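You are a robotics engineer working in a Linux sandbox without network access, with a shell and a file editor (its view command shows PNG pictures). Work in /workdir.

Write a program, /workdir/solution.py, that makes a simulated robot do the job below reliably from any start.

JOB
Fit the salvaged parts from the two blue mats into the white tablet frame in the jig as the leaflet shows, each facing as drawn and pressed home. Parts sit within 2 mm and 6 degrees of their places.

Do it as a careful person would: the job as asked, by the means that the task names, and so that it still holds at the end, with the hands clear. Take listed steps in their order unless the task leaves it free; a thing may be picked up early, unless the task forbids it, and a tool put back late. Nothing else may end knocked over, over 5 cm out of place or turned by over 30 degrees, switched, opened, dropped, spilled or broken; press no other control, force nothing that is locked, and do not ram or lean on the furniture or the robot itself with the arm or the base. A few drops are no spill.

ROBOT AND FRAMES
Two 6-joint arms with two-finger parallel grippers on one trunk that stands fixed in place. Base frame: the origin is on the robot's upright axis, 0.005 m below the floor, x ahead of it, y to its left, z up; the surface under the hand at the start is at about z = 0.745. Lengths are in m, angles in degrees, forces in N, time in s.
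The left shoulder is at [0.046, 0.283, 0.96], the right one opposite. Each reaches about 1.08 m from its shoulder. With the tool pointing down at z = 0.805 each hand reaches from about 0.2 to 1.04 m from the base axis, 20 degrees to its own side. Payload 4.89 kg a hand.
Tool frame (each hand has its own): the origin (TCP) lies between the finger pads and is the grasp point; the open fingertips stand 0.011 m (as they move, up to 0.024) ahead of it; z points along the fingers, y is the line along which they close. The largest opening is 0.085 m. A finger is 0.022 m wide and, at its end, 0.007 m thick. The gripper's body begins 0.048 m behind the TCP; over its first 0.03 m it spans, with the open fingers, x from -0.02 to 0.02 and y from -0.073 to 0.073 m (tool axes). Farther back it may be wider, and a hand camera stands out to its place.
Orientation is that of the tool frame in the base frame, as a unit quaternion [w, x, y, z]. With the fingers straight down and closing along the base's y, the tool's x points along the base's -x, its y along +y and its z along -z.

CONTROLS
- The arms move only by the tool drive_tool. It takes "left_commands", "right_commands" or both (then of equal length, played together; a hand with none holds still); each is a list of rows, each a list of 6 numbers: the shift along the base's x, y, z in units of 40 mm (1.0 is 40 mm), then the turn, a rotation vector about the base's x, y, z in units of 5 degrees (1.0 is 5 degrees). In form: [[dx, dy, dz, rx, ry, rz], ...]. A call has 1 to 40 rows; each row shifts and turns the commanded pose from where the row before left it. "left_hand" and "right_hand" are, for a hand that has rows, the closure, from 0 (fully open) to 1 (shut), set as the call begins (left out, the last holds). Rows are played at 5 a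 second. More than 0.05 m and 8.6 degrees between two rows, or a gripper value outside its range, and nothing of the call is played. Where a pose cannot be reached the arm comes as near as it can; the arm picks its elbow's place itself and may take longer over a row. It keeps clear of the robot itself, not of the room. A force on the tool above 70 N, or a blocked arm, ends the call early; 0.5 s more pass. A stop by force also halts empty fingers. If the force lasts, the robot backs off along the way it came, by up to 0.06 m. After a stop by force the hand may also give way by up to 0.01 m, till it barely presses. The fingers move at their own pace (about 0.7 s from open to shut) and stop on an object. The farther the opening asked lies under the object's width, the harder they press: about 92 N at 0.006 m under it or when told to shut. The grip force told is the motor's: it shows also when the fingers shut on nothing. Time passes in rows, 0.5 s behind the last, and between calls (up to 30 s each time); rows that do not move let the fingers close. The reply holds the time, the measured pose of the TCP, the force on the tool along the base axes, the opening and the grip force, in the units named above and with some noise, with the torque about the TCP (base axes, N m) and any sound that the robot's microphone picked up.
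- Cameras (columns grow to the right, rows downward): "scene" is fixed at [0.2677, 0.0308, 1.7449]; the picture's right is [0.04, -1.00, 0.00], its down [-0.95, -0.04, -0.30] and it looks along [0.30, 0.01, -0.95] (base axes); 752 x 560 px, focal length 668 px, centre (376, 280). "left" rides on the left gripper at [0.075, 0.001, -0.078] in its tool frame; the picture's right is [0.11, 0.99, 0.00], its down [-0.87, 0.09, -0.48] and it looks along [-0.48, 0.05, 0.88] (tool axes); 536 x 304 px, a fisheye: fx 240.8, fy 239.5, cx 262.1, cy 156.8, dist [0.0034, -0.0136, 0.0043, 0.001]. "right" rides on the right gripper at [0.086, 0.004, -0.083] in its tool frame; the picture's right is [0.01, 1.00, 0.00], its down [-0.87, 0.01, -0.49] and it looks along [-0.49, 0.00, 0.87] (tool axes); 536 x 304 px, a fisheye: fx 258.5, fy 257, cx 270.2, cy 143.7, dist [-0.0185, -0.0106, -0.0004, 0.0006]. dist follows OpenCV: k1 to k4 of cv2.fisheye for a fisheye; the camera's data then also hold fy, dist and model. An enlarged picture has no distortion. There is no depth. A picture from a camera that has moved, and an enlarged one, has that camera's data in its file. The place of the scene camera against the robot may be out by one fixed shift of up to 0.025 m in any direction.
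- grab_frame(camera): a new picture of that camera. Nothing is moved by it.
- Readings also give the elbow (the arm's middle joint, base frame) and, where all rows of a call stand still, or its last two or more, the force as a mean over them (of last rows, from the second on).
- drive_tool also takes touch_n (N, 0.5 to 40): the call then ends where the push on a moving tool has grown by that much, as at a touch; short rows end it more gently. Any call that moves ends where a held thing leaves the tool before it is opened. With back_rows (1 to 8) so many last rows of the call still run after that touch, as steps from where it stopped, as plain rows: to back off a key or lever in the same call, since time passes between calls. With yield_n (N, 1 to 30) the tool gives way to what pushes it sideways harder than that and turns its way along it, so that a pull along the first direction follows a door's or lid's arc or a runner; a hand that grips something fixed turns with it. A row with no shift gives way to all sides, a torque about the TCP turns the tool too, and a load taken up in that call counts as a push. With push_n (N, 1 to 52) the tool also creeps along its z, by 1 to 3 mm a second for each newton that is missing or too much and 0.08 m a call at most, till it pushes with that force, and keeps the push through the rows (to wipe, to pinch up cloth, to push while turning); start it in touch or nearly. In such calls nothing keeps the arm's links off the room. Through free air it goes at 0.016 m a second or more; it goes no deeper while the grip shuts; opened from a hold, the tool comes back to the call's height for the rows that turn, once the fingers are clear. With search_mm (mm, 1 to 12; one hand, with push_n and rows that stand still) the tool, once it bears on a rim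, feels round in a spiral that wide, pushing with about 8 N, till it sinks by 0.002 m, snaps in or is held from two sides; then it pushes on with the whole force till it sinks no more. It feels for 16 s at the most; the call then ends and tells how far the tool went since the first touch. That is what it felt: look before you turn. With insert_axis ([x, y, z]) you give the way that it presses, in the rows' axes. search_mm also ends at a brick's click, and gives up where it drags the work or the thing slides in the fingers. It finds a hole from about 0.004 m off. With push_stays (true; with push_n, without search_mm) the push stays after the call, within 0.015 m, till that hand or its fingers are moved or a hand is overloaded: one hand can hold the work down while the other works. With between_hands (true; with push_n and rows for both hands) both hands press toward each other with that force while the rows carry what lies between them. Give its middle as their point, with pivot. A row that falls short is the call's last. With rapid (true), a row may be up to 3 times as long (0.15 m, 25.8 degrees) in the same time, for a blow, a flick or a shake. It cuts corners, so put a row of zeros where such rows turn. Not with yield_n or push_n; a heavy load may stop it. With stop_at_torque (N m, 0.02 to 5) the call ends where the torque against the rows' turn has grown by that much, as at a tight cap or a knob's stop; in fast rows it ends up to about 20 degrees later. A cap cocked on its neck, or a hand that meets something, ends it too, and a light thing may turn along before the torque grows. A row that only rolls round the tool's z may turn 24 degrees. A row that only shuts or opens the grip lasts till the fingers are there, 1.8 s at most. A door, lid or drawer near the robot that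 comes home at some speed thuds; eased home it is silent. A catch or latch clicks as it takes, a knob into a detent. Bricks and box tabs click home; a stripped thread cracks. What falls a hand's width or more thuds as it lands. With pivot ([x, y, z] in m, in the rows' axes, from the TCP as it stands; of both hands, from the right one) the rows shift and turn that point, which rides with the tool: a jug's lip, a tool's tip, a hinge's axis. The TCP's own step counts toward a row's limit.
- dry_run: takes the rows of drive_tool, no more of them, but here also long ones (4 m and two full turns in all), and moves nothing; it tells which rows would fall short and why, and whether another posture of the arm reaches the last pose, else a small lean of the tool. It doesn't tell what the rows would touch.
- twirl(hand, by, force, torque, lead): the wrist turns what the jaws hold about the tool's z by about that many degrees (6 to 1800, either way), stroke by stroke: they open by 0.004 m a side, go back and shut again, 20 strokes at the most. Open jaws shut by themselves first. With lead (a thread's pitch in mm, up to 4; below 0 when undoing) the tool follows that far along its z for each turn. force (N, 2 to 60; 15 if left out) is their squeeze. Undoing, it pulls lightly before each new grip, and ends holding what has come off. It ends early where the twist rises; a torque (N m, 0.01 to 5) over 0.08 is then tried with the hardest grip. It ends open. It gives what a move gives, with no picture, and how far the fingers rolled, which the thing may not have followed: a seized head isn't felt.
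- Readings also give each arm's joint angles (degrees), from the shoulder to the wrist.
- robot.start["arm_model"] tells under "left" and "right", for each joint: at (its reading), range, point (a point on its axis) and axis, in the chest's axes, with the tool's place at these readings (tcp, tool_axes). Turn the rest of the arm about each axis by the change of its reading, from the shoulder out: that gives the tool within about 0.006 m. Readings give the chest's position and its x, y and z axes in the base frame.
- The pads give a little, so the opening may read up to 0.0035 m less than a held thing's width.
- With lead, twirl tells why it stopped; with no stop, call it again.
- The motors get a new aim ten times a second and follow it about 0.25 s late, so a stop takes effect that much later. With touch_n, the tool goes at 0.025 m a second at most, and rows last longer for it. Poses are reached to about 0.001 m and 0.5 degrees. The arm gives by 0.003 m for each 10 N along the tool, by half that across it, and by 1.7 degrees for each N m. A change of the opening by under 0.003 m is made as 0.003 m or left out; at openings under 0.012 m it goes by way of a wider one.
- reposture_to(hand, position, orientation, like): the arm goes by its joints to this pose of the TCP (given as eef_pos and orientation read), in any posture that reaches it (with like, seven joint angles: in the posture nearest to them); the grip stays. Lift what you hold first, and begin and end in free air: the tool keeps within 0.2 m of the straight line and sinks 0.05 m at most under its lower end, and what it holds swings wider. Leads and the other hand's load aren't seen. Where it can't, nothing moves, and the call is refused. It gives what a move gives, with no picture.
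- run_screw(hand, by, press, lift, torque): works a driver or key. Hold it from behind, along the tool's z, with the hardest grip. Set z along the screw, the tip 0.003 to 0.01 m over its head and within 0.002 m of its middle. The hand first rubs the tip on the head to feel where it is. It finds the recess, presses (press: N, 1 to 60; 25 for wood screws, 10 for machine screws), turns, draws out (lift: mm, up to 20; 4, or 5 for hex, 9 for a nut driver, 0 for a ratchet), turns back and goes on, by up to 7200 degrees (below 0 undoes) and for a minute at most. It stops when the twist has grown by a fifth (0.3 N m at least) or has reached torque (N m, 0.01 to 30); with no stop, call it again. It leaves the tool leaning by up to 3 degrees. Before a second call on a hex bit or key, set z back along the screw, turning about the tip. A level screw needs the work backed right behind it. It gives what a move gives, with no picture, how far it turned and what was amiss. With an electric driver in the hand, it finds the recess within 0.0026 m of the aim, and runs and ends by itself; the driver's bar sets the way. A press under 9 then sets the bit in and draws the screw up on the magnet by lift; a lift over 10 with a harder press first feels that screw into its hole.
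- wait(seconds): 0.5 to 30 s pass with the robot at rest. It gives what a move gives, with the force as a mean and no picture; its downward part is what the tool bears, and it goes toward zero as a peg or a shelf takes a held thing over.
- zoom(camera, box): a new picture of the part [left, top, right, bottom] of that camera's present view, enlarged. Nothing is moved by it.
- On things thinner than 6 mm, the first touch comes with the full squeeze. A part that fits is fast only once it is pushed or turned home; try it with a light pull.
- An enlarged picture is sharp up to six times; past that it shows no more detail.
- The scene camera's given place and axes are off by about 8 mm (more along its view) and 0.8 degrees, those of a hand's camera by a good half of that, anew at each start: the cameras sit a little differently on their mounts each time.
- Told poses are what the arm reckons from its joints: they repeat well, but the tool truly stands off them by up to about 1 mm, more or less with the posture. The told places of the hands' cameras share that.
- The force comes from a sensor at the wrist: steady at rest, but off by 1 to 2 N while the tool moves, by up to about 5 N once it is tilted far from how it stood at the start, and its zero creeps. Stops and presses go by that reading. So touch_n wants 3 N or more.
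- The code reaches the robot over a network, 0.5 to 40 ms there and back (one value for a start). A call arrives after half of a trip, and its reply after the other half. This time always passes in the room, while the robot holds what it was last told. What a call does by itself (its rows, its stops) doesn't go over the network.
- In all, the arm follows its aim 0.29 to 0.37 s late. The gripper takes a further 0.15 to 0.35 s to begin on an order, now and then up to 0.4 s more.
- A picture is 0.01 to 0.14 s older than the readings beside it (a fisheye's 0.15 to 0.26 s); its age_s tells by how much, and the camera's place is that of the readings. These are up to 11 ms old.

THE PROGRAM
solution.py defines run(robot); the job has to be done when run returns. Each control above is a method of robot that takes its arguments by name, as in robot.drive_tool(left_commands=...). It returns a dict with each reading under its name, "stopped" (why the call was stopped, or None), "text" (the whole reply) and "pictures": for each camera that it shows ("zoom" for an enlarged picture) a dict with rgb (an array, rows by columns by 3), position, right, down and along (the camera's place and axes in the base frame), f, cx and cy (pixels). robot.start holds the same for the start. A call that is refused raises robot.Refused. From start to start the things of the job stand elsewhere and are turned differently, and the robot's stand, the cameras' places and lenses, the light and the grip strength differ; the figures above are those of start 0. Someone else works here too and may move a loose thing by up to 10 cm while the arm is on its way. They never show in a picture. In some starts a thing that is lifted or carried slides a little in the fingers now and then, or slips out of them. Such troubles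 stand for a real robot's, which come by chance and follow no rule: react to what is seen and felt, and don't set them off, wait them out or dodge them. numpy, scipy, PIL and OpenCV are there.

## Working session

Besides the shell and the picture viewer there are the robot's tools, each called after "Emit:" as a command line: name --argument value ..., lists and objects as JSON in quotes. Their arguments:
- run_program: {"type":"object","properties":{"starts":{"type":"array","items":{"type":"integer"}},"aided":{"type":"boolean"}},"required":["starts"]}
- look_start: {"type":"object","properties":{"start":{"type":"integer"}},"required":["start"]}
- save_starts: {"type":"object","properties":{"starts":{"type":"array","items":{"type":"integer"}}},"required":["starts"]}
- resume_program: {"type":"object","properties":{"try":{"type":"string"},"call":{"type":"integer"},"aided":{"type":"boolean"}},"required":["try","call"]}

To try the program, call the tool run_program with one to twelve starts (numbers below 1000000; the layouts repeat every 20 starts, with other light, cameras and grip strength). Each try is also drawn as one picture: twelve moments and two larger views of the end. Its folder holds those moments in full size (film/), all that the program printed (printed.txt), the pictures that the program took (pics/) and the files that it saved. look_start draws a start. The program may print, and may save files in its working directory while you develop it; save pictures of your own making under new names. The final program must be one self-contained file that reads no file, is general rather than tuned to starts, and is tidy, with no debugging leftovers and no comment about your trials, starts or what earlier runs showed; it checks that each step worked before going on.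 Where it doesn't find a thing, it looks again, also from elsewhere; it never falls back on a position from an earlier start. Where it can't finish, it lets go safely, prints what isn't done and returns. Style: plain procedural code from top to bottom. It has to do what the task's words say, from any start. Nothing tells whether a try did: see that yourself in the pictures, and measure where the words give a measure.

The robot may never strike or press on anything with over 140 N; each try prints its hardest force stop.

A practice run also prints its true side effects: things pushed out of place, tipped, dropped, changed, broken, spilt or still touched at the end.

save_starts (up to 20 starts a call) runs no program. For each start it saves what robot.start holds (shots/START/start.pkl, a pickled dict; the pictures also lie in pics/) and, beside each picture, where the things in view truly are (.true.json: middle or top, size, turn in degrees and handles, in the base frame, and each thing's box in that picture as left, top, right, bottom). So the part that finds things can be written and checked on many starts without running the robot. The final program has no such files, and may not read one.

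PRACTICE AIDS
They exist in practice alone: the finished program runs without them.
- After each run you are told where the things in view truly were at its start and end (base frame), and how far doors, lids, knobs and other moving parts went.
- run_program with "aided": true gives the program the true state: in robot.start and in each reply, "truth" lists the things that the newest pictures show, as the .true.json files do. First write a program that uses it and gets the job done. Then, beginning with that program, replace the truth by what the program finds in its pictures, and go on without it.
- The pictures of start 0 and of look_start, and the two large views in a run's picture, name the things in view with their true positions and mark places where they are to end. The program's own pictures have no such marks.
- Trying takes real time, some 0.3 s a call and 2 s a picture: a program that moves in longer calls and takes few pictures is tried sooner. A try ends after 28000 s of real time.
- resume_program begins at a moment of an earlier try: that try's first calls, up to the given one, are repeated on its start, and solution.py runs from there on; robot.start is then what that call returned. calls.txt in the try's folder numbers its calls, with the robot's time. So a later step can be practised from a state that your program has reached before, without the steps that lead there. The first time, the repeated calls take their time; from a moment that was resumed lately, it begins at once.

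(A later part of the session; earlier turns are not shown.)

```bash
cd /workdir/dev && cat s2_vision.py
```

```text
# ---------------------------------------------------------------- geometry

inverse = np.linalg.inv
length = np.linalg.norm


def pose_of(position=(0, 0, 0), yaw=0, pitch=0, roll=0):
    pose = np.eye(4)
    pose[:3, :3] = Rotation.from_euler("ZYX", [yaw, pitch, roll], degrees=True).as_matrix()
    pose[:3, 3] = position
    return pose


def nudged(pose, change):
    """The pose shifted and turned in its own axes by (x, y, z, yaw, pitch, roll)."""
    return pose @ pose_of(change[:3], *change[3:6])


def angles_of(pose):
    return Rotation.from_matrix(pose[:3, :3]).as_euler("ZYX", degrees=True)


def turn_between(pose, other):
    return Rotation.from_matrix(other[:3, :3] @ pose[:3, :3].T).as_rotvec(degrees=True)


def carry(pose, points):
    return np.asarray(points, float) @ pose[:3, :3].T + pose[:3, 3]


def wrapped(angle, period=360):
    return (angle + period / 2) % period - period / 2


def tip_reach(opening):
    """How far the fingertips stand ahead of the TCP: they swing on links."""
    return np.sqrt(57.15 ** 2 - (opening / 2 - 6) ** 2) - 33.15


def outside_by(patch, points):
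    """Signed distance of the points from a patch's border."""
    x, y, width, depth, radius = patch[:5]
    gap = np.abs(points[..., :2] - (x, y)) - (width / 2 - radius, depth / 2 - radius)
    return length(np.maximum(gap, 0), axis=-1) + np.minimum(gap.max(axis=-1), 0) - radius


def patch_at(shapes, points):
    """Index of the patch that shows at each point, -1 for none."""
    index = np.full(len(points), -1)
    for i, shape in enumerate(shapes):
        index[outside_by(shape, points) < 0] = i
    return index


def border_of(shape, spacing):
    """Points on a patch's border, and the outward normals there."""
    x, y, width, depth, radius, height = shape
    if np.isclose(2 * radius, width):
        turn = np.linspace(0, 2 * np.pi, int(np.pi * width / spacing) + 4, endpoint=False)
        normals = np.c_[np.cos(turn), np.sin(turn), 0 * turn]
        return (x, y, height) + radius * normals, normals
    points, normals = [], []
    for nx, ny in ((1, 0), (-1, 0), (0, 1), (0, -1)):
        half = max((depth if nx else width) / 2 - max(radius, 0.5), 0)
        count = int(2 * half / spacing) + 1
        for along in ((np.arange(count) + 0.5) / count * 2 - 1) * half:
            points.append((x + nx * width / 2 + ny * along, y + ny * depth / 2 + nx * along, height))
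            normals.append((nx, ny, 0))
    return np.array(points), np.array(normals, float)


def build_model(name, scale):
    """A drawing as edge points (with normal, colour step and drop) and as coloured spots."""
    shapes = np.array([patch[:6] for patch in DRAWINGS[name]], float) * scale
    colours = np.array([patch[6] for patch in DRAWINGS[name]], float)
    shiny = np.array([patch[6] in SHINY for patch in DRAWINGS[name]])
    size = 2 * (np.abs(shapes[:, :2]) + shapes[:, 2:4] / 2).max(axis=0)
    spacing = np.clip(size.max() / 70, 0.4, 1.5)
    edges = []
    for i, shape in enumerate(shapes):
        points, normals = border_of(shape, spacing)
        inner, outer = patch_at(shapes, points - 0.1 * normals), patch_at(shapes, points + 0.3 * normals)
        drop = shape[5] - np.where(outer < 0, 0, shapes[outer, 5])
        step = np.where(outer[:, None] < 0, 0, colours[i] - colours[outer])
        keep = (inner == i) & (outer < i) & (drop >= 0) & np.where(outer < 0, drop > 0, step.any(axis=1))
        step /= np.maximum(length(step, axis=1, keepdims=True), 1)
        step[shiny[i] | shiny[outer]] = 0
        edges.append(np.c_[points, normals, step, drop][keep])
    feet = edges[0] * (1, 1, 0, 1, 1, 1, 0, 0, 0, -1)
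    edges = np.vstack(edges + [feet])
    spots = np.array(list(itertools.product(np.linspace(-0.46, 0.46, 24), repeat=2))) * size
    owner = patch_at(shapes, spots)
    spots, owner = np.c_[spots, shapes[owner, 5]][owner >= 0], owner[owner >= 0]
    corners = np.array([(-1, -1, 0), (1, -1, 0), (1, 1, 0), (-1, 1, 0)]) * np.r_[size / 2, 0]
    return SimpleNamespace(name=name, size=size, height=shapes[:, 5].max(), corners=corners, spacing=spacing,
                           points=edges[:, :3], normals=edges[:, 3:6], steps=edges[:, 6:9], drops=edges[:, 9],
                           spots=spots, colours=colours[owner])


def covers(model, pose, points, margin):
    """Which of the points lie within the margin of a thing's outline, seen from above."""
    return outside_by((0, 0, *model.size, 0), carry(inverse(pose), points)) < margin


# ---------------------------------------------------------------- seeing

def to_pixels(lens, camera, points):
    local = carry(inverse(camera), points)
    flat = local[..., :2] / np.maximum(local[..., 2:], 1e-3)
    if lens.get("model") == "fisheye":
        radius = np.maximum(length(flat, axis=-1, keepdims=True), 1e-9)
        angle = np.arctan(radius)
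        flat = flat / radius * angle * np.polyval([*lens["dist"][::-1], 1], angle ** 2)
    return flat * (lens["f"], lens.get("fy", lens["f"])) + (lens["cx"] - 0.5, lens["cy"] - 0.5)


def colours_at(view, points):
    """The picture's colours at a two-dimensional array of points."""
    pixels = to_pixels(view.lens, view.camera, points).astype(np.float32)
    return cv2.remap(view.image, pixels, None, cv2.INTER_LINEAR, borderMode=cv2.BORDER_REPLICATE)


def pixel_size(view, point):
    return length(point - view.camera[:3, 3]) / view.lens["f"]


def in_sight(view, points):
    """Which points are in the picture and not behind one of the view's blocking boxes."""
    pixels = to_pixels(view.lens, view.camera, points)
    seen = ((pixels > 3) & (pixels < np.array(view.image.shape[1::-1]) - 4)).all(axis=-1)
    for pose, low, high in view.blockers:
        eye = carry(inverse(pose), view.camera[:3, 3])
        ray = carry(inverse(pose), points) - eye + 1e-9
        a, b = (np.array(low) - eye) / ray, (np.array(high) - eye) / ray
        enter, leave = np.minimum(a, b).max(axis=-1), np.maximum(a, b).min(axis=-1)
        seen &= (enter > leave) | (enter > 1) | (leave < 0)
    return seen


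def gripper_boxes(tool, opening):
    """The fingers and the body as boxes in the hand's upright axes."""
    tip, inner = -tip_reach(opening), opening / 2
    boxes = [(tool, (-22, -inner - 45, tip + 40), (22, -inner + 2, 120)),
             (tool, (-22, inner - 2, tip + 40), (22, inner + 45, 120)), (tool, (-38, -45, 45), (38, 45, 150))]
    for side in (-1, 1):
        boxes.append((tool, (-11.5, side * (inner + 0.3), tip), (11.5, side * (inner + 9), tip + 42)))
        boxes.append((tool, (-9, side * (inner + 7), tip + 1), (9, side * (inner + 20), tip + 42)))
    return boxes


def without(view, things):
    """The view with what lies behind these (model, pose) pairs counted as hidden."""
    boxes = [(pose, (*(-model.size / 2 - 1.5), -2), (*(model.size / 2 + 1.5), model.height + 0.5))
             for model, pose in things]
    return SimpleNamespace(**{**vars(view), "blockers": view.blockers + boxes})


def clean_edges(view, model, pose):
    """The edge points that show clearly, and the room round each up to the other edge of its side face."""
    to_eye = carry(inverse(pose), view.camera[:3, 3]) - model.points
    face = np.abs(model.drops) * (to_eye * model.normals).sum(axis=1) / to_eye[:, 2]
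    clear = (face > 1) | (face < 0.25) & (model.drops >= 0)
    index = np.flatnonzero(in_sight(view, carry(pose, model.points)) & clear)
    return index, np.where(face > 1, face / 2, np.inf)[index]


def measure_edges(view, model, pose, span):
    """Seek each edge within the span: the indices found, where they are, and how many were sought."""
    index, room = clean_edges(view, model, pose)
    if not len(index):
        return index, np.zeros((0, 3)), 0
    points, normals, steps = model.points[index], model.normals[index], model.steps[index]
    pixel = pixel_size(view, pose[:3, 3])
    count = max(int(2 * span / pixel), 4)
    offsets = np.arange(-count, count + 1) * pixel / 2
    lines = points[:, None] + offsets[:, None] * normals[:, None]
    sideways = np.cross(normals, (0, 0, model.spacing))[:, None]
    profile = np.mean([colours_at(view, carry(pose, lines + k * sideways)) for k in np.linspace(-0.5, 0.5, 5)], axis=0)
    slope = cv2.Sobel(cv2.GaussianBlur(profile, (7, 1), 1.2), -1, 1, 0, ksize=1)
    slope /= profile.mean(axis=(1, 2), keepdims=True) + 30
    strength = np.where(steps.any(axis=1)[:, None], -(slope * steps[:, None]).sum(axis=2), length(slope, axis=2))
    before, middle, after = strength[:, :-2], strength[:, 1:-1], strength[:, 2:]
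    peaks = np.where((middle > before) & (middle >= after) & (middle > 0.025), middle, 0)
    away = offsets[1:-1] / np.minimum(room, offsets[-1])[:, None]
    peaks *= np.exp(-away ** 2) * (np.abs(away) < 1)
    best = peaks.argmax(axis=1)
    at = np.arange(len(index)), best
    bend = np.minimum(before[at] - 2 * middle[at] + after[at], -1e-9)
    offset = offsets[best + 1] + pixel / 4 * (before[at] - after[at]) / bend
    found = peaks[at] > 0
    return index[found], carry(pose, points + offset[:, None] * normals)[found], len(index)


def edge_errors(model, pose, eye, index, seen, scale=1.0):
    """How far the lines of sight through the seen points pass from the model's edges."""
    back = inverse(pose)
    eye = carry(back, eye)
    rays, points = carry(back, seen) - eye, model.points[index] * scale
    hits = eye + rays * ((points[:, 2] - eye[2]) / rays[:, 2])[:, None]
    return ((hits - points) * model.normals[index]).sum(axis=1)


def softened(errors, width):
    """Errors for a least-squares fit in which those beyond the width hardly count."""
    return np.sign(errors) * np.sqrt(np.log1p((errors / width) ** 2))


def fit_pose(views, model, guess, freedom, spans=(1.5, 0.8, 0.5)):
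    """Fit the model's edges to the views. Freedom tells how far each of the six values may be out.

    Returns the pose and the share of the edges that were seen where it has them.
    """
    freedom, change, share = np.array(freedom, float), np.zeros(6), 0.0
    for span in spans:
        found = [(view.camera[:3, 3], *measure_edges(view, model, nudged(guess, change * freedom), span))
                 for view in views]
        if sum(len(index) for _, index, _, _ in found) < 12:
            return guess, 0.0

        def errors(change):
            pose = nudged(guess, change * freedom)
            return np.concatenate([edge_errors(model, pose, eye, index, seen) for eye, index, seen, _ in found])

        change = least_squares(lambda c: np.r_[0.4 * softened(errors(c), span / 4), c], change,
                               x_scale="jac", ftol=1e-4).x
        near = max(0.25, 0.7 * max(pixel_size(view, guess[:3, 3]) for view in views))
        share = np.sum(np.abs(errors(change)) < near) / sum(sought for *_, sought in found)
    return nudged(guess, change * freedom), share


def colour_error(view, model, pose):
    """How unlike the drawing's colours those at this pose are; brightness counts little."""
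    spots = carry(pose, model.spots)
    seen = in_sight(view, spots)
    if seen.mean() < 0.3:
        return np.inf
    ratio = np.log((colours_at(view, spots[None, seen])[0] + 25) / (model.colours[seen] + 25))
    light = ratio.mean(axis=1)
    tint = length(ratio - light[:, None], axis=1).mean()
    return tint + 0.3 * np.abs(light - np.median(light)).mean() + 0.5 * max(abs(np.median(light)) - 0.35, 0)


def ground_grid(centre, radius, cell):
    """A level square of points round the centre; rows run along y, columns along x."""
    steps = np.arange(-int(radius / cell), int(radius / cell) + 1) * cell
    x, y = np.meshgrid(steps, steps)
    return np.dstack([x, y, 0 * x]) + centre


def edge_features(view, grid, cell):
    """For each cell the direction of the brightness step, and the line of any colour step."""
    shrink = cell / pixel_size(view, grid.mean(axis=(0, 1)))
    smooth = SimpleNamespace(**{**vars(view), "image": cv2.GaussianBlur(view.image, (0, 0), 0.4 * shrink)})
    image = np.log(colours_at(smooth, grid) + 30)
    gx, gy = cv2.Sobel(image, -1, 1, 0) / 8, cv2.Sobel(image, -1, 0, 1) / 8
    power = (gx ** 2 + gy ** 2).mean(axis=2)
    power = (power + cv2.GaussianBlur(power, (0, 0), 1.5)) / 2 + 0.025 ** 2
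    features = np.dstack([gx.mean(axis=2) / np.sqrt(power), gy.mean(axis=2) / np.sqrt(power),
                          (gx ** 2 - gy ** 2).mean(axis=2) / power, (2 * gx * gy).mean(axis=2) / power])
    return (features * in_sight(view, grid)[..., None]).astype(np.float32)


def candidates(view, model, guess, radius, turn=180, count=4):
    """The level poses within the radius and turn of the guess whose edges match best."""
    centre, eye = guess[:3, 3], view.camera[:3, 3]
    reach = length(model.size) / 2
    cell = max(np.clip(reach / 45, 0.35, 2.5), 0.8 * pixel_size(view, centre), radius / 300)
    half = int((reach + model.height) / cell) + 2
    grid = ground_grid(centre, radius + (half + 1) * cell, cell)
    features = edge_features(view, grid, cell)
    yaws = angles_of(guess)[0] + np.linspace(-turn, turn, 2 * int(np.radians(turn) * reach / cell / 2.5) + 3)
    sign = np.where(np.abs(model.steps.sum(axis=1)) > 1.5, -np.sign(model.steps.sum(axis=1)), 0)
    best, best_yaw, upper = -np.inf, 0, model.drops >= 0
    for yaw in yaws:
        pose = pose_of(centre, yaw)
        rays = carry(pose, model.points) - eye
        cells = (eye + rays * ((centre[2] - eye[2]) / rays[:, 2:]) - centre) / cell + half
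        column, row = np.clip(np.rint(cells[:, :2]).astype(int), 0, 2 * half).T
        nx, ny, _ = pose[:3, :3] @ model.normals.T
        template = np.zeros((2 * half + 1, 2 * half + 1, 4), np.float32)
        wanted = np.c_[sign * nx, sign * ny, (sign == 0) * (nx ** 2 - ny ** 2), (sign == 0) * 2 * nx * ny]
        np.add.at(template, (row[upper], column[upper]), wanted[upper])
        score = cv2.matchTemplate(features, template, cv2.TM_CCORR) / upper.sum()
        best_yaw, best = np.where(score > best, yaw, best_yaw), np.maximum(score, best)
    places, poses = grid[half:-half, half:-half], []
    for _ in range(count):
        at = np.unravel_index(best.argmax(), best.shape)
        if best[at] > 0.15:
            poses.append(pose_of(places[at], best_yaw[at]))
        best[length(places - places[at], axis=2) < max(0.3 * model.size.min(), 2)] = 0
    return poses


def recognise(view, model, guess, radius, turn=180):
    """How well (up to 1) and where the thing shows best within the radius and turn of the guess."""
    best = 0.0, guess
    for pose in candidates(view, model, guess, radius, turn):
        pose, share = fit_pose([view], model, pose, (3, 3, 2, 5, 1, 1))
        quality = share - 0.5 * colour_error(view, model, pose)
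        if quality > best[0]:
            best = quality, pose
    return best
```

```bash
cd /workdir/dev && cat s3_robot.py s4_survey.py devtail.py
```

```text
# ---------------------------------------------------------------- the hands

UPRIGHT = np.diag([-1.0, 1.0, -1.0, 1.0])
STILL = [0.0] * 6
WIDEST = 85.1
TABLE = 745


def read(hand, what):
    return np.array(hand.reply[hand.name + "_" + what])


def opening_of(hand):
    return 1000 * float(read(hand, "gripper_width"))


def hand_pose(hand):
    """The TCP's pose in upright axes: z away from the fingertips, y along the closing, the camera at -x."""
    pose = pose_of(1000 * read(hand, "eef_pos"))
    pose[:3, :3] = Rotation.from_quat(np.roll(read(hand, "orientation"), -1)).as_matrix()
    return pose @ UPRIGHT


def told_camera(picture):
    pose = pose_of(1000 * np.array(picture["position"]))
    pose[:3, :3] = Rotation.from_matrix(np.c_[picture["right"], picture["down"], picture["along"]]).as_matrix()
    return pose


def new_hand(robot, name):
    fisheye = robot.start["pictures"][name]
    axis = 1000 * np.array(robot.start["arm_model"][name]["point"][0][:2])
    hand = SimpleNamespace(robot=robot, name=name, reply=robot.start, fisheye=fisheye, axis=axis, fix=np.eye(4),
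                           gain=130 / np.median(fisheye["rgb"]), frame=None)
    hand.mount = inverse(hand_pose(hand)) @ told_camera(fisheye)
    return hand


def wrist_turn(hand, pose):
    """The direction of the arm at this pose, and how far the hand is turned from it."""
    x, y = pose[:2, 3] - hand.axis
    bearing = np.degrees(np.arctan2(y, x) + np.sign(hand.axis[1]) * np.arcsin(min(133 / np.hypot(x, y), 1)))
    return bearing, wrapped(angles_of(pose)[0] - bearing)


def row(shift=(0, 0, 0), turn=(0, 0, 0)):
    return [float(value) for value in (*np.divide(shift, 40), *np.divide(turn, 5))]


def drive(hand, rows, opening=None, **options):
    if opening is not None:
        options[hand.name + "_hand"] = float(np.clip(1 - opening / WIDEST, 0, 1))
    hand.reply = hand.robot.drive_tool(**{hand.name + "_commands": rows}, **options)
    return hand.reply


def move(hand, goal, opening=None, stride=40):
    """Go straight to the pose, in the motors' whole steps, turning the way round that the wrist allows."""
    start = hand_pose(hand)
    end = pose_of(start[:3, 3] + np.rint((goal - start)[:3, 3]))
    end[:3, :3] = Rotation.from_rotvec(np.rint(2 * turn_between(start, goal)) / 2, degrees=True).as_matrix() @ start[:3, :3]
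    a, b = (np.r_[pose[:3, 3], sum(wrist_turn(hand, pose)), angles_of(pose)[1:]] for pose in (start, end))
    count = int(max(length((b - a)[:3]) / stride, length((b - a)[3:]) / 8)) + 1
    way = [pose_of(values[:3], *values[3:]) for values in np.linspace(a, b, count + 1)]
    rows = [row((q - p)[:3, 3], turn_between(p, q)) for p, q in zip(way, way[1:])] + [STILL] * 2
    for first in range(0, len(rows), 40):
        if drive(hand, rows[first:first + 40], opening)["stopped"]:
            raise RuntimeError("the %s arm was stopped: %s" % (hand.name, hand.reply["stopped"]))


def lower(hand, depth, force=4):
    """Go down slowly by that much at most; tells whether something was touched."""
    return bool(drive(hand, [row((0, 0, -1))] * int(np.ceil(depth)), touch_n=force)["stopped"])


def rise(hand, height, opening=None):
    count = int(height / 25) + 1
    drive(hand, [row((0, 0, height / count))] * count, opening)


def point_camera(hand, point, distance, yaw=0, tilt=None, opening=None):
    """Set the hand's camera that far from the point, looking at it; from straight above if no tilt is given."""
    if tilt is None:
        tilt = np.degrees(np.arctan2(hand.mount[0, 2], -hand.mount[2, 2]))
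    goal = pose_of(point, yaw, tilt)
    goal[:3, 3] -= goal[:3, :3] @ carry(hand.mount, (0, 0, distance))
    move(hand, goal, opening)


def park(hand):
    move(hand, pose_of((400, 1.2 * hand.axis[1], TABLE + 200)))


def stitched(pictures):
    """One lens and image from enlarged pictures that were all taken from one place."""
    f = np.median([p["f"] for p in pictures])
    frames = np.array([(np.array([(0, 0), p["rgb"].shape[1::-1]]) - (p["cx"], p["cy"])) * f / p["f"] for p in pictures])
    low, high = frames[:, 0].min(axis=0), frames[:, 1].max(axis=0)
    image = np.zeros((*np.rint(high - low).astype(int)[::-1], 3), np.uint8)
    for picture, (x, y) in zip(pictures, frames[:, 0] - low):
        k = f / picture["f"]
        cv2.warpAffine(picture["rgb"], np.array([(k, 0, x + (k - 1) / 2), (0, k, y + (k - 1) / 2)]),
                       image.shape[1::-1], image, borderMode=cv2.BORDER_TRANSPARENT)
    return {**pictures[0], "rgb": image, "f": f, "fy": f, "cx": -low[0], "cy": -low[1]}


def look(hand, points=None, tile=300):
    """A view from the hand's camera: all of it, or round the points, enlarged in tiles of at most so many pixels."""
    tool = hand_pose(hand)
    if points is None:
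        picture = hand.robot.grab_frame(camera=hand.name)["pictures"][hand.name]
    else:
        pixels = to_pixels(hand.fisheye, tool @ hand.mount @ hand.fix, points)
        size = np.array(hand.fisheye["rgb"].shape[1::-1])
        low = np.clip(pixels.min(axis=0), 0, size - 40)
        high = np.clip(pixels.max(axis=0), low + 40, size)
        counts = np.ceil((high - low) / tile).astype(int)
        overlap = 16
        step = (high - low - overlap) / counts
        boxes = [np.r_[low + step * at, low + step * at + step + overlap] for at in np.ndindex(*counts)]
        picture = stitched([hand.robot.zoom(camera=hand.name, box=np.rint(box).astype(int).tolist())["pictures"]["zoom"]
                            for box in boxes])
    image = cv2.GaussianBlur((picture["rgb"] * hand.gain).astype(np.float32), (0, 0), 0.6)
    return SimpleNamespace(lens=picture, camera=told_camera(picture) @ hand.fix, image=image,
                           blockers=gripper_boxes(tool, opening_of(hand)))


def around(model, pose, margin):
    """The corners of a thing's outline, widened by the margin."""
    return carry(pose, model.corners + margin * np.sign(model.corners))


# ---------------------------------------------------------------- finding the frame and the parts

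def spot_frame(hand):
    """Look over the table from high up till the frame shows; returns its rough pose and scale."""
    for x, y in ((600, 0), (560, 200), (560, -200), (430, 0)):
        guess = pose_of((x, y, TABLE + 12))
        point_camera(hand, guess[:3, 3], 450, 0, 12, WIDEST)
        view = look(hand)
        for scale in (1.0, 0.94, 1.06, 0.88, 1.12):
            model = build_model("frame", scale)
            for pose in candidates(view, model, guess, 300, count=1):
                nearer = look(hand, around(model, pose, 30))
                pose, share = fit_pose([nearer], model, pose, (9, 9, 30, 5, 0.3, 0.3), (6, 4, 2, 1.5))
                if share > 0.6:
                    eye = nearer.camera[:3, 3]
                    stretch = (guess[2, 3] - eye[2]) / (pose[2, 3] - eye[2])
                    return pose_of(eye + stretch * (pose[:3, 3] - eye), angles_of(pose)[0]), scale * stretch
    raise RuntimeError("the frame is not to be seen")


def sight_frame(view, model, guess, radius, turn):
    """The frame's pose in this view, or None."""
    for height in (0, -8, 8, -16, 16):
        for pose in candidates(view, model, nudged(guess, (0, 0, height)), radius, turn, count=1):
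            pose, share = fit_pose([view], model, pose, (9, 9, 15, 3, 2, 2), (5, 3, 2, 1.2))
            if share > 0.6:
                return pose
    return None


def calibrate(hand, frame, scale):
    """From six views of the frame and a touch, find how the hand's camera sits, the frame's pose and its scale."""
    model, sightings, whites = build_model("frame", scale), [], []
    for aside, distance, yaw, tilt in ((0, 320, 0, 0), (0, 220, -85, 0), (80, 220, 0, 0), (0, 220, 85, 0),
                                       (-80, 220, 0, 0), (0, 170, 0, 20)):
        point_camera(hand, frame[:3, 3] + (0, aside, 0), distance, yaw, tilt, WIDEST)
        view = look(hand, around(model, frame, 15), 600)
        pose = sight_frame(view, model, frame, 30, 4)
        if pose is not None:
            index, seen, _ = measure_edges(view, model, pose, 1.0)
            sightings.append((told_camera(view.lens), index, carry(inverse(view.camera), seen)))
            white = carry(pose, model.spots[(model.colours == WHITE).all(axis=1)])
            whites.append(np.median(colours_at(view, white[None, in_sight(view, white)])[0], axis=0))
    if len(sightings) < 5:
        raise RuntimeError("the %s camera does not see the frame well" % hand.name)

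    def errors(values, touches):
        pose, cameras = nudged(frame, values[6:12]), [nudged(told, values[:6]) for told, _, _ in sightings]
        return np.concatenate([edge_errors(model, pose, camera[:3, 3], index, carry(camera, seen), 1 + values[12])
                               for camera, (_, index, seen) in zip(cameras, sightings)]
                              + [np.full(300, carry(inverse(pose), tip)[2]) for tip in touches])

    values = least_squares(errors, np.zeros(13), x_scale="jac", loss="soft_l1", f_scale=0.3, args=([],)).x
    move(hand, pose_of(nudged(frame, values[6:12])[:3, 3] + (0, 0, tip_reach(0) + 14)), 0)
    if not lower(hand, 28):
        raise RuntimeError("the %s hand does not feel the frame" % hand.name)
    tip = carry(hand_pose(hand), (0, 0, -tip_reach(0)))
    note("touch", carry(inverse(nudged(frame, values[6:12])), tip), hand.reply["text"][-300:].replace("\n", " / "))  #DEV
    rise(hand, 60)
    values = least_squares(errors, values, x_scale="jac", loss="soft_l1", f_scale=0.3, args=([tip],)).x
    hand.fix, hand.frame = nudged(np.eye(4), values[:6]), nudged(frame, values[6:12])
    hand.gain = hand.gain / np.median(whites, axis=0) * WHITE
    note("calibrate", hand.name, len(sightings), values[:6], 1000 * scale * (1 + values[12]), np.median(np.abs(errors(values, []))), hand.frame)  #DEV
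    return scale * (1 + values[12])


def find_mats(hand):
    """The corners of the two blue mats."""
    centre, cell = hand.frame[:3, 3] - (0, 0, 10), 3
    grid = ground_grid(centre, 650, cell)
    mask = np.zeros(grid.shape[:2], bool)
    for aside in (0, 150, -150):
        point_camera(hand, centre + (-20, aside, 0), 480, 0, 12, WIDEST)
        view = look(hand)
        red, green, blue = colours_at(view, grid).transpose(2, 0, 1)
        mask |= (blue > 1.3 * red) & (blue > green) & (blue > 40) & in_sight(view, grid)
        solid = cv2.morphologyEx(mask.astype(np.uint8), cv2.MORPH_OPEN, np.ones((3, 3), np.uint8))
        boxes = [cv2.minAreaRect(outline) for outline in cv2.findContours(solid, cv2.RETR_EXTERNAL, cv2.CHAIN_APPROX_SIMPLE)[0]
                 if cv2.contourArea(outline) * cell ** 2 > 20000]
        mats = [grid[0, 0] + np.c_[cell * cv2.boxPoints(box), np.zeros(4)] for box in boxes]
        if len(mats) >= 2:
            return sorted(mats, key=lambda mat: length(mat.mean(axis=0) - centre))[:2]
    raise RuntimeError("the two blue mats are not to be seen")


def survey_mat(hand, mat, tilt=12):
    middle = pose_of(np.r_[mat[:, :2].mean(axis=0), hand.frame[2, 3] - 3])
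    point_camera(hand, middle[:3, 3], 380, 0, tilt, WIDEST)
    return look(hand, mat, 130), middle


def spot_parts(parts, surveys):
    """Give each part the place where it shows best; the richly marked ones choose first."""
    taken = []
    for part in sorted(parts, key=lambda part: (len(DRAWINGS[part.name]) == 1, -part.model.size.prod())):
        quality, pose = max((recognise(without(view, taken), part.model, middle, 150) for view, middle in surveys),
                            key=lambda found: found[0])
        note("spot", part.name, quality, pose)  #DEV
        if quality > 0.45:
            part.pose = pose
            taken.append((part.model, pose))



# ---- dev only
import pickle, time, traceback
np.set_printoptions(precision=2, suppress=True, linewidth=220)
_D = SimpleNamespace(log=None, n=0, t=0.0, k=0)
def _f(a):
    if isinstance(a, np.ndarray) and a.shape == (4, 4):
        return "<%.2f %.2f %.2f | %.2f %.2f %.2f>" % (*a[:3, 3], *angles_of(a))
    if isinstance(a, (float, np.floating)):
        return "%.3f" % a
    if isinstance(a, (list, tuple)):
        return "[" + " ".join(_f(x) for x in a) + "]"
    return str(a)
def note(*a):
    s = "%d %.0f " % (_D.n, _D.t) + " ".join(_f(x) for x in a)
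    if _D.log is None: print(s)
    else: _D.log.write(s + "\n"); _D.log.flush()
def keep(tag, **k):
    if _D.log is None: return
    def slim(v):
        if isinstance(v, SimpleNamespace) and hasattr(v, "image"):
            return SimpleNamespace(lens={**v.lens, "rgb": cv2.imencode(".png", v.lens["rgb"])[1]}, camera=v.camera, blockers=v.blockers,
                                   gain=v.image.mean(axis=(0, 1)) / v.lens["rgb"].mean(axis=(0, 1)))
        if isinstance(v, list): return [slim(x) for x in v]
        return v
    pickle.dump({a: slim(v) for a, v in k.items()}, open("k%04d_%s.pkl" % (_D.n, tag.replace(" ", "_")), "wb"))
class _R:
    def __init__(s, r): s.r = r; s.start = r.start; s.Refused = r.Refused
    def __getattr__(s, name):
        def call(**k):
            _D.n += 1
            r = getattr(s.r, name)(**k)
            _D.t = r.get("time", _D.t)
            if name in ("drive_tool", "wait"):
                o = {a: v for a, v in k.items() if "commands" not in a}
                for h in ("left", "right"):
                    if h + "_commands" in k:
                        extra = [l for l in r["text"].split("\n") if l and not l.startswith(("left_", "right_", "time", "chest", "left joints", "right joints"))]
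                        note("   .", h[0], len(k[h + "_commands"]), {a: round(v, 2) if isinstance(v, float) else v for a, v in o.items()} or "", np.array(r[h + "_eef_pos"]) * 1000, np.array(r[h + "_force"]),
                             "w %.1f g %.0f" % (r[h + "_gripper_width"] * 1000, r[h + "_grasp_force"]), " / ".join(extra)[:400])
            return r
        return call
_run = run
def run(robot):
    _D.log = open("log.txt", "w"); t = time.time()
    try: _run(_R(robot))
    except Exception: note(traceback.format_exc()); print(traceback.format_exc()[-600:])
    note("real", time.time() - t, "cpu", time.process_time())
```

```bash
cd /workdir/dev && cat x4.py; cat x5.py; cat sm.py; cat off.py
```

```text
# name, seat, hand turn on the part, turn after which it looks the same, grip offset, grip depth
STEPS = [
    ("charging board", (82, -57, 0), 90, 360, 0, 4.0), ("main board", (-13, -57, 0), 0, 360, -52, 4.6),
    ("square shield can", (-13, -57, 2.8), 0, 90, 0, 3.8), ("long shield can", (-51, -57, 2.8), 90, 180, 0, 3.9),
    ("flex link", (54, -57, 2.8), 90, 180, 0, 5.0),
    ("headphone jack", (-103, -61, 0), 0, 360, 0, 3.7), ("side key", (-121, 44.6, 0), 90, 180, 0, 4.0),
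    ("camera module", (-99, 66, 0), 0, 90, 0, 4.2), ("aerial block", (-93, 30, 0), 0, 180, 0, 3.9),
    ("buzzer motor", (104, 38, 0), 0, 90, 0, 4.2), ("narrow board", (96, 68, 0), 90, 360, 0, 3.9),
    ("speaker", (-102, -16, 0), 0, 180, 0, 3.9), ("speaker", (104, -8, 0), 0, 180, 0, 3.9),
    ("battery", (-41, 20, 0), 90, 360, 0, 3.7), ("battery", (41, 20, 0), 90, 360, 0, 3.7)]

def truth_of(hand, part):
    out = []
    for t in (hand.robot.grab_frame(camera=hand.name).get("truth") or []):
        if "centre" in t and part.name.split()[-1] in t["name"] and length(np.array(t["centre"]) * 1000 - part.pose[:3, 3]) < 12: out.append((t["centre"], t.get("yaw"), t.get("tilt"), t.get("foot_top_z")))
    return out

def choose(hands, part):
    options = []
    for hand, flip, same in itertools.product(hands, (0, 180), range(0, 360, part.period)):
        pose, grip = nudged(part.pose, (0, 0, 0, same)), nudged(part.grip, (0, 0, 0, flip))
        ends = [pose @ grip, hand.frame @ part.seat @ grip]
        reach = max(length(e[:2, 3] - hand.axis) for e in ends)
        cost = reach / 100 + sum(1000 * (abs(wrist_turn(hand, e)[1]) > 168) for e in ends) + 2 * max(0, -ends[0][0, 0]) + max(0, -ends[1][0, 0]) * (4 if part.seat[1, 3] > 40 else 1)
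        options.append((cost, hand, pose, grip))
    return min(options, key=lambda o: o[0])[1:]

def level(pose, height=0):
    return pose_of(pose[:3, 3] + (0, 0, height), angles_of(pose)[0])

def crossing(eyes, points):
    rays = [(p - e) / length(p - e) for e, p in zip(eyes, points)]
    across = [np.eye(3) - np.outer(r, r) for r in rays]
    return np.linalg.solve(sum(across), sum(a @ p for a, p in zip(across, points)))

def triangulate(views, poses, model):
    top = (0, 0, model.points[model.drops >= 0, 2].mean())
    pose = poses[0].copy()
    pose[:3, 3] += crossing([v.camera[:3, 3] for v in views], [carry(p, top) for p in poses]) - carry(pose, top)
    return pose

def tips(hand):
    return carry(hand_pose(hand), (0, 0, -tip_reach(opening_of(hand))))

def see_frame(hand, job, hidden):
    wide = without(look(hand, around(job.model, hand.frame, 0), 600), hidden + [(p.model, hand.frame @ p.seat) for p in job.parts if p.done])
    frame, share = fit_pose([wide], job.model, hand.frame, (3, 3, 1, 1, 0.4, 0.4), (4, 2, 1.2, 0.8))
    note("frame", share, inverse(hand.frame) @ frame)
    if share > 0.6: hand.frame = frame
    return wide

def inspect(hand, job, part, tag):
    model, views, poses, wides, frames = part.model, [], [], [], []
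    for yaw, tilt in ((0, 20), (45, 0), (-45, 0)):
        point_camera(hand, (hand.frame @ part.seat)[:3, 3], 175, yaw, tilt, WIDEST)
        wides.append(see_frame(hand, job, [(model, hand.frame @ part.seat)]))
        frames.append(hand.frame)
        seat = hand.frame @ part.seat
        view = look(hand, around(model, seat, 12), 600)
        view.camera = inverse(seat) @ view.camera
        view.blockers = [(inverse(seat) @ p, a, b) for p, a, b in view.blockers]
        q, pose = recognise(view, model, np.eye(4), 4, 8)
        views.append(view); poses.append(pose)
        note("  view", q, pose)
    rel = triangulate(views, poses, model)
    part.pose = hand.frame @ part.seat @ rel
    note(tag, rel, "pairs z", [triangulate([views[i], views[j]], [poses[i], poses[j]], model)[2, 3] for i, j in ((0, 1), (0, 2), (1, 2))], truth_of(hand, part))
    keep(tag + " " + part.name, views=views, wides=wides, frames=frames, poses=poses, scale=job.scale, seat=part.seat)
    return rel

def pick(hand, job, part, grip):
    model = part.model
    width = abs(grip[:2, 1] @ model.size)
    point_camera(hand, part.pose[:3, 3], 175, angles_of(part.pose @ grip)[0], 20, WIDEST)
    first = look(hand, around(model, part.pose, 15), 600)
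    q1, p1 = recognise(first, model, level(part.pose), 10, 15)
    move(hand, level(p1 @ pose_of(yaw=angles_of(grip)[0]), 40))
    second = look(hand, around(model, p1, 15), 600)
    q2, p2 = recognise(second, model, level(p1), 5, 4)
    pose = level(triangulate([first, second], [p1, p2], model))
    note("seen", q1, q2, pose, "moved", inverse(level(part.pose)) @ pose)
    keep("pick " + part.name, views=[first, second], pose=pose, scale=job.scale)
    if min(q1, q2) < 0.45: return None
    top = pose[2, 3] + model.height
    if part.name != "side key":
        move(hand, level(pose @ pose_of(yaw=angles_of(grip)[0]), model.height + tip_reach(0) + 5), 0)
        drive(hand, [STILL], 0)
        lower(hand, 10)
        note("touched", tips(hand)[2] - top)
        top = tips(hand)[2]
        rise(hand, 7)
    pose[2, 3] = top - model.height
    goal = level(pose @ grip, model.height - part.depth + tip_reach(width))
    move(hand, level(goal, 10), min(width + 12, WIDEST))
    for deeper in (0, 1):
        move(hand, level(goal, -deeper), stride=6)
        z = hand_pose(hand)[2, 3]
        drive(hand, [STILL], width - 3)
        held = inverse(hand_pose(hand)) @ pose
        note("grip", opening_of(hand) - width, read(hand, "grasp_force"), "depth", top - z + tip_reach(width), "rose", hand_pose(hand)[2, 3] - z, read(hand, "force"), held)
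        if read(hand, "grasp_force") > 8: break
        drive(hand, [STILL], min(width + 12, WIDEST))
    drive(hand, [row((0, 0, 3))] * 2 + [row((0, 0, 10))] * 2)
    if read(hand, "grasp_force") < 5: return None
    return pose_of((held[0, 3], 0, held[2, 3]), -angles_of(grip)[0])

STAR = [(0, 0), (1, 0), (-1, 0), (0, 0), (0, 1), (0, -1), (1, 1), (-1, -1), (-1, 1), (1, -1), (2, 0), (0, 0), (-2, 0), (0, 0), (0, 2), (0, 0), (0, -2), (0, 0)]

def set_down(hand, job, part, held):
    model = part.model
    width = opening_of(hand)
    seat = hand.frame @ part.seat
    move(hand, nudged(seat, (0, 0, 24)) @ inverse(held), stride=30)
    see_frame(hand, job, [(model, hand_pose(hand) @ held)])
    move(hand, nudged(hand.frame @ part.seat, (0, 0, 8)) @ inverse(held), stride=10)
    pose = hand_pose(hand) @ held
    wide = see_frame(hand, job, [(model, pose)])
    near = look(hand, around(model, pose, 12), 600)
    free = np.abs(held[:2, :2].T) @ (2, 0.5)
    pose2, share = fit_pose([near], model, pose, (*free, 0.1, 0.5, 0.3, 0.3))
    note("hover", share, inverse(pose) @ pose2, "grip", read(hand, "grasp_force"))
    keep("hover " + part.name, views=[wide, near], pose=pose2, guess=pose, frame=hand.frame, scale=job.scale, tool=hand_pose(hand))
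    if share > 0.5 and part.name != "side key": held = inverse(hand_pose(hand)) @ pose2
    seat = hand.frame @ part.seat
    move(hand, nudged(seat, (0, 0, 7)) @ inverse(held))
    lower(hand, 12, 4)
    note("landed", inverse(seat) @ hand_pose(hand) @ held, "tips", carry(inverse(seat), tips(hand))[2])
    if model.height > 4.6 * job.scale:
        drive(hand, [STILL] * 2 + [row((*s, 0)) for s in np.diff(STAR, axis=0)], push_n=4)
        note("stirred", inverse(seat) @ hand_pose(hand) @ held, "tips", carry(inverse(seat), tips(hand))[2])
    drive(hand, [STILL], width + 4)
    rise(hand, 24)

def fit_part(hands, job, part):
    if part.pose is None: return
    hand, part.pose, grip = choose(hands, part)
    for other in hands:
        if other is not hand and hand_pose(other)[2, 3] < TABLE + 190: park(other)
    note("=====", part.name, hand.name, angles_of(part.pose @ grip)[0], angles_of(hand.frame @ grip)[0])
    held = pick(hand, job, part, grip)
    if held is None:
        note("NO GRIP"); rise(hand, 40); return
    set_down(hand, job, part, held)
    model = part.model
    for attempt in range(3):
        rel = inspect(hand, job, part, "rubbed" if attempt else "released")
        seat = hand.frame @ part.seat
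        yaw = wrapped(angles_of(seat)[0] + (90 if model.size[1] > model.size[0] else 0), 180)
        move(hand, pose_of(carry(seat @ rel, (0, 0, tip_reach(0) + model.height + 7)), yaw), 0)
        drive(hand, [STILL], 0)
        lower(hand, 14)
        h = lambda: "%.2f %s" % (carry(inverse(seat), tips(hand))[2] - model.height, "SNAP" * ("heard" in hand.reply["text"]))
        note("top", h())
        if rel[2, 3] < 0.5 and np.abs(rel[:2, 3]).max() < 0.9 or attempt == 2 or part.name == "side key": break
        force = 4 + 4 * attempt
        drive(hand, [STILL] * 3, push_n=force)
        note("  bear", h())
        shift = np.rint(seat[:3, :3] @ -rel[:3, 3]) * (1, 1, 0)
        turn = np.rint(-2 * angles_of(rel)[0]) / 2
        drive(hand, [row(shift / 2, (0, 0, turn / 2))] * 2 + [STILL], push_n=force)
        note("  dragged", shift, turn, h())
        drive(hand, [row((*s, 0)) for s in np.diff(STAR, axis=0)], push_n=force)
        note("  stirred", h())
        rise(hand, 20)
    for force in (8, 16, 30, 50):
        drive(hand, [STILL] * 5, push_n=force)
        note("  press", force, h())
        if "heard" in hand.reply["text"]: break
    rise(hand, 40)
    inspect(hand, job, part, "pressed")
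    part.done = True

def run(robot):
    left, right = hands = [new_hand(robot, n) for n in ("left", "right")]
    park(right)
    frame, scale = spot_frame(left)
    scale = calibrate(left, frame, scale)
    mats = sorted(find_mats(left), key=lambda m: -m[:, 1].mean())
    surveys = [survey_mat(left, mats[0])]
    park(left)
    scale = (scale + calibrate(right, left.frame, scale)) / 2
    surveys.append(survey_mat(right, mats[1]))
    park(right)
    parts = [SimpleNamespace(name=name, model=build_model(name, scale), seat=pose_of(np.multiply(seat, scale)), grip=pose_of((aside * scale, 0, 0), turn), period=period, depth=depth, pose=None, done=False)
             for name, seat, turn, period, aside, depth in STEPS]
    job = SimpleNamespace(parts=parts, scale=scale, model=build_model("frame", scale))
    spot_parts(parts, surveys)
    for part in parts:
        try: fit_part(hands, job, part)
        except RuntimeError as e:
            note("ERR", e)
            for hand in hands: rise(hand, 40)
    for hand in hands: park(hand)

def run(robot):
    hand = SimpleNamespace(robot=robot, name="left", reply=robot.start)
    def say(tag):
        r = hand.reply
        print(tag, np.round(1000 * read(hand, "eef_pos"), 1), read(hand, "force"), read(hand, "wrist_torque"), "SNAP" * ("heard" in r["text"]))
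        return "heard" in r["text"]
    for f in (20, 30, 40, 52):
        drive(hand, [STILL] * 6, push_n=f)
        if say("push %d" % f): return
        for i in range(2):
            s = np.rint(read(hand, "force")[:2] / 2.7)
            drive(hand, [row((*s, 0))] + [STILL] * 4, push_n=f)
            if say("step %s" % (s,)): return
    for s in ((0, 14), (0, -28), (0, 14)):
        rise(hand, 30)
        drive(hand, [row((*s, 0)), STILL])
        lower(hand, 15)
        if say("touch"): return
        drive(hand, [STILL] * 8, push_n=50)
        if say("end"): return
import sys,re,glob
for d in sys.argv[1:]:
    print(d); line=''
    for l in open(d+'/log.txt'):
        w=l.split()
        if len(w)<3: continue
        k=w[2]
        P=lambda i=0:[float(x) for x in re.findall(r'<([^>]*)>',l)[i].replace('|','').split()]
        if k=='.':
            if 'heard' in l: line+='*'+re.search(r'heard: *(\w+)',l).group(1)+'* '
            continue
        if k=='=====': print(line); line=w[3][:6].ljust(6)+' '
        elif k=='touched': line+='t%.1f '%float(w[3])
        elif k=='grip': line+='g%.0f/%.1f '%(float(w[4]),float(w[6]))
        elif k=='hover': p=P(); line+='h%.1f(%.1f,%.1f) '%(float(w[3]),p[0],p[1])
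        elif k=='landed': line+='L%.1f '%P()[2]
        elif k=='stirred' and '<' in l: line+='S%.1f '%P()[2]
        elif k in('released','rubbed','pressed'): p=P(); line+='%s[%.1f %.1f z%.1f %.1f] '%(k[:2].upper(),*p[:4])
        elif k in('top','bear','stirred'): line+='%s%.1f '%(k[0],float(w[3]))
        elif k=='dragged': line+='d%.1f '%float([x for x in w if x!='SNAP'][-1])
        elif k=='press': line+='p%.1f '%float(w[4]) if w[3] in('8','50') else w[3]+' '
        elif k in('NO','ERR','Traceback','real'): line+=l.strip()
    print(line)
import os,glob,pickle,time,sys
exec(open('/workdir/dev/s1_models.py').read()+open('/workdir/dev/s2_vision.py').read()+open('/workdir/dev/s3_robot.py').read()+''.join(open(f).read() for f in sorted(glob.glob('/workdir/dev/s[4-9]_*.py')))+'\ndef run(r):pass\n'+open('/workdir/dev/devtail.py').read())
from viz import mont
from tr import truth
NM=['battery','battery','speaker','speaker','main board','charging board','long shield can','square shield can','flex link','headphone jack','aerial block','camera module','buzzer motor','narrow board','side key']
def fat(v):
    if isinstance(v,SimpleNamespace) and hasattr(v,'gain') and hasattr(v,'lens'):
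        v.lens['rgb']=cv2.imdecode(v.lens['rgb'],1);v.image=cv2.GaussianBlur((v.lens['rgb']*v.gain).astype(np.float32),(0,0),0.6)
    if isinstance(v,list): return [fat(x) for x in v]
    return v
def load(f): return SimpleNamespace(**{k:fat(v) for k,v in pickle.load(open(sorted(glob.glob(f))[-1],'rb')).items()})
def ortho(view,pose,hx,hy,res,h=0):
    X,Y=np.meshgrid(np.arange(-hx,hx,res)+res/2,np.arange(hy,-hy,-res)-res/2)
    return colours_at(view,carry(pose,np.dstack([X,Y,X*0+h])))
def overlay(view,things,centre=None,half=30,size=300):
    im=np.clip(view.image,0,255).astype(np.uint8)
    c=things[0][1][:3,3] if centre is None else centre
    p=to_pixels(view.lens,view.camera,c);r=half/pixel_size(view,c);k=size/2/r
    A=np.array([[k,0,size/2-k*p[0]],[0,k,size/2-k*p[1]]])
    im=cv2.warpAffine(im,A,(size,size),flags=cv2.INTER_CUBIC)
    for (m,pose),col in zip(things,[(255,0,0),(0,255,0),(255,255,0),(255,0,255)]*9):
        for q in to_pixels(view.lens,view.camera,carry(pose,m.points[clean_edges(view,m,pose)[0]][::2]))@A[:,:2].T+A[:,2]:
            if 0<=q[0]<size-1 and 0<=q[1]<size-1: im[int(round(q[1])),int(round(q[0]))]=col
    return im
```

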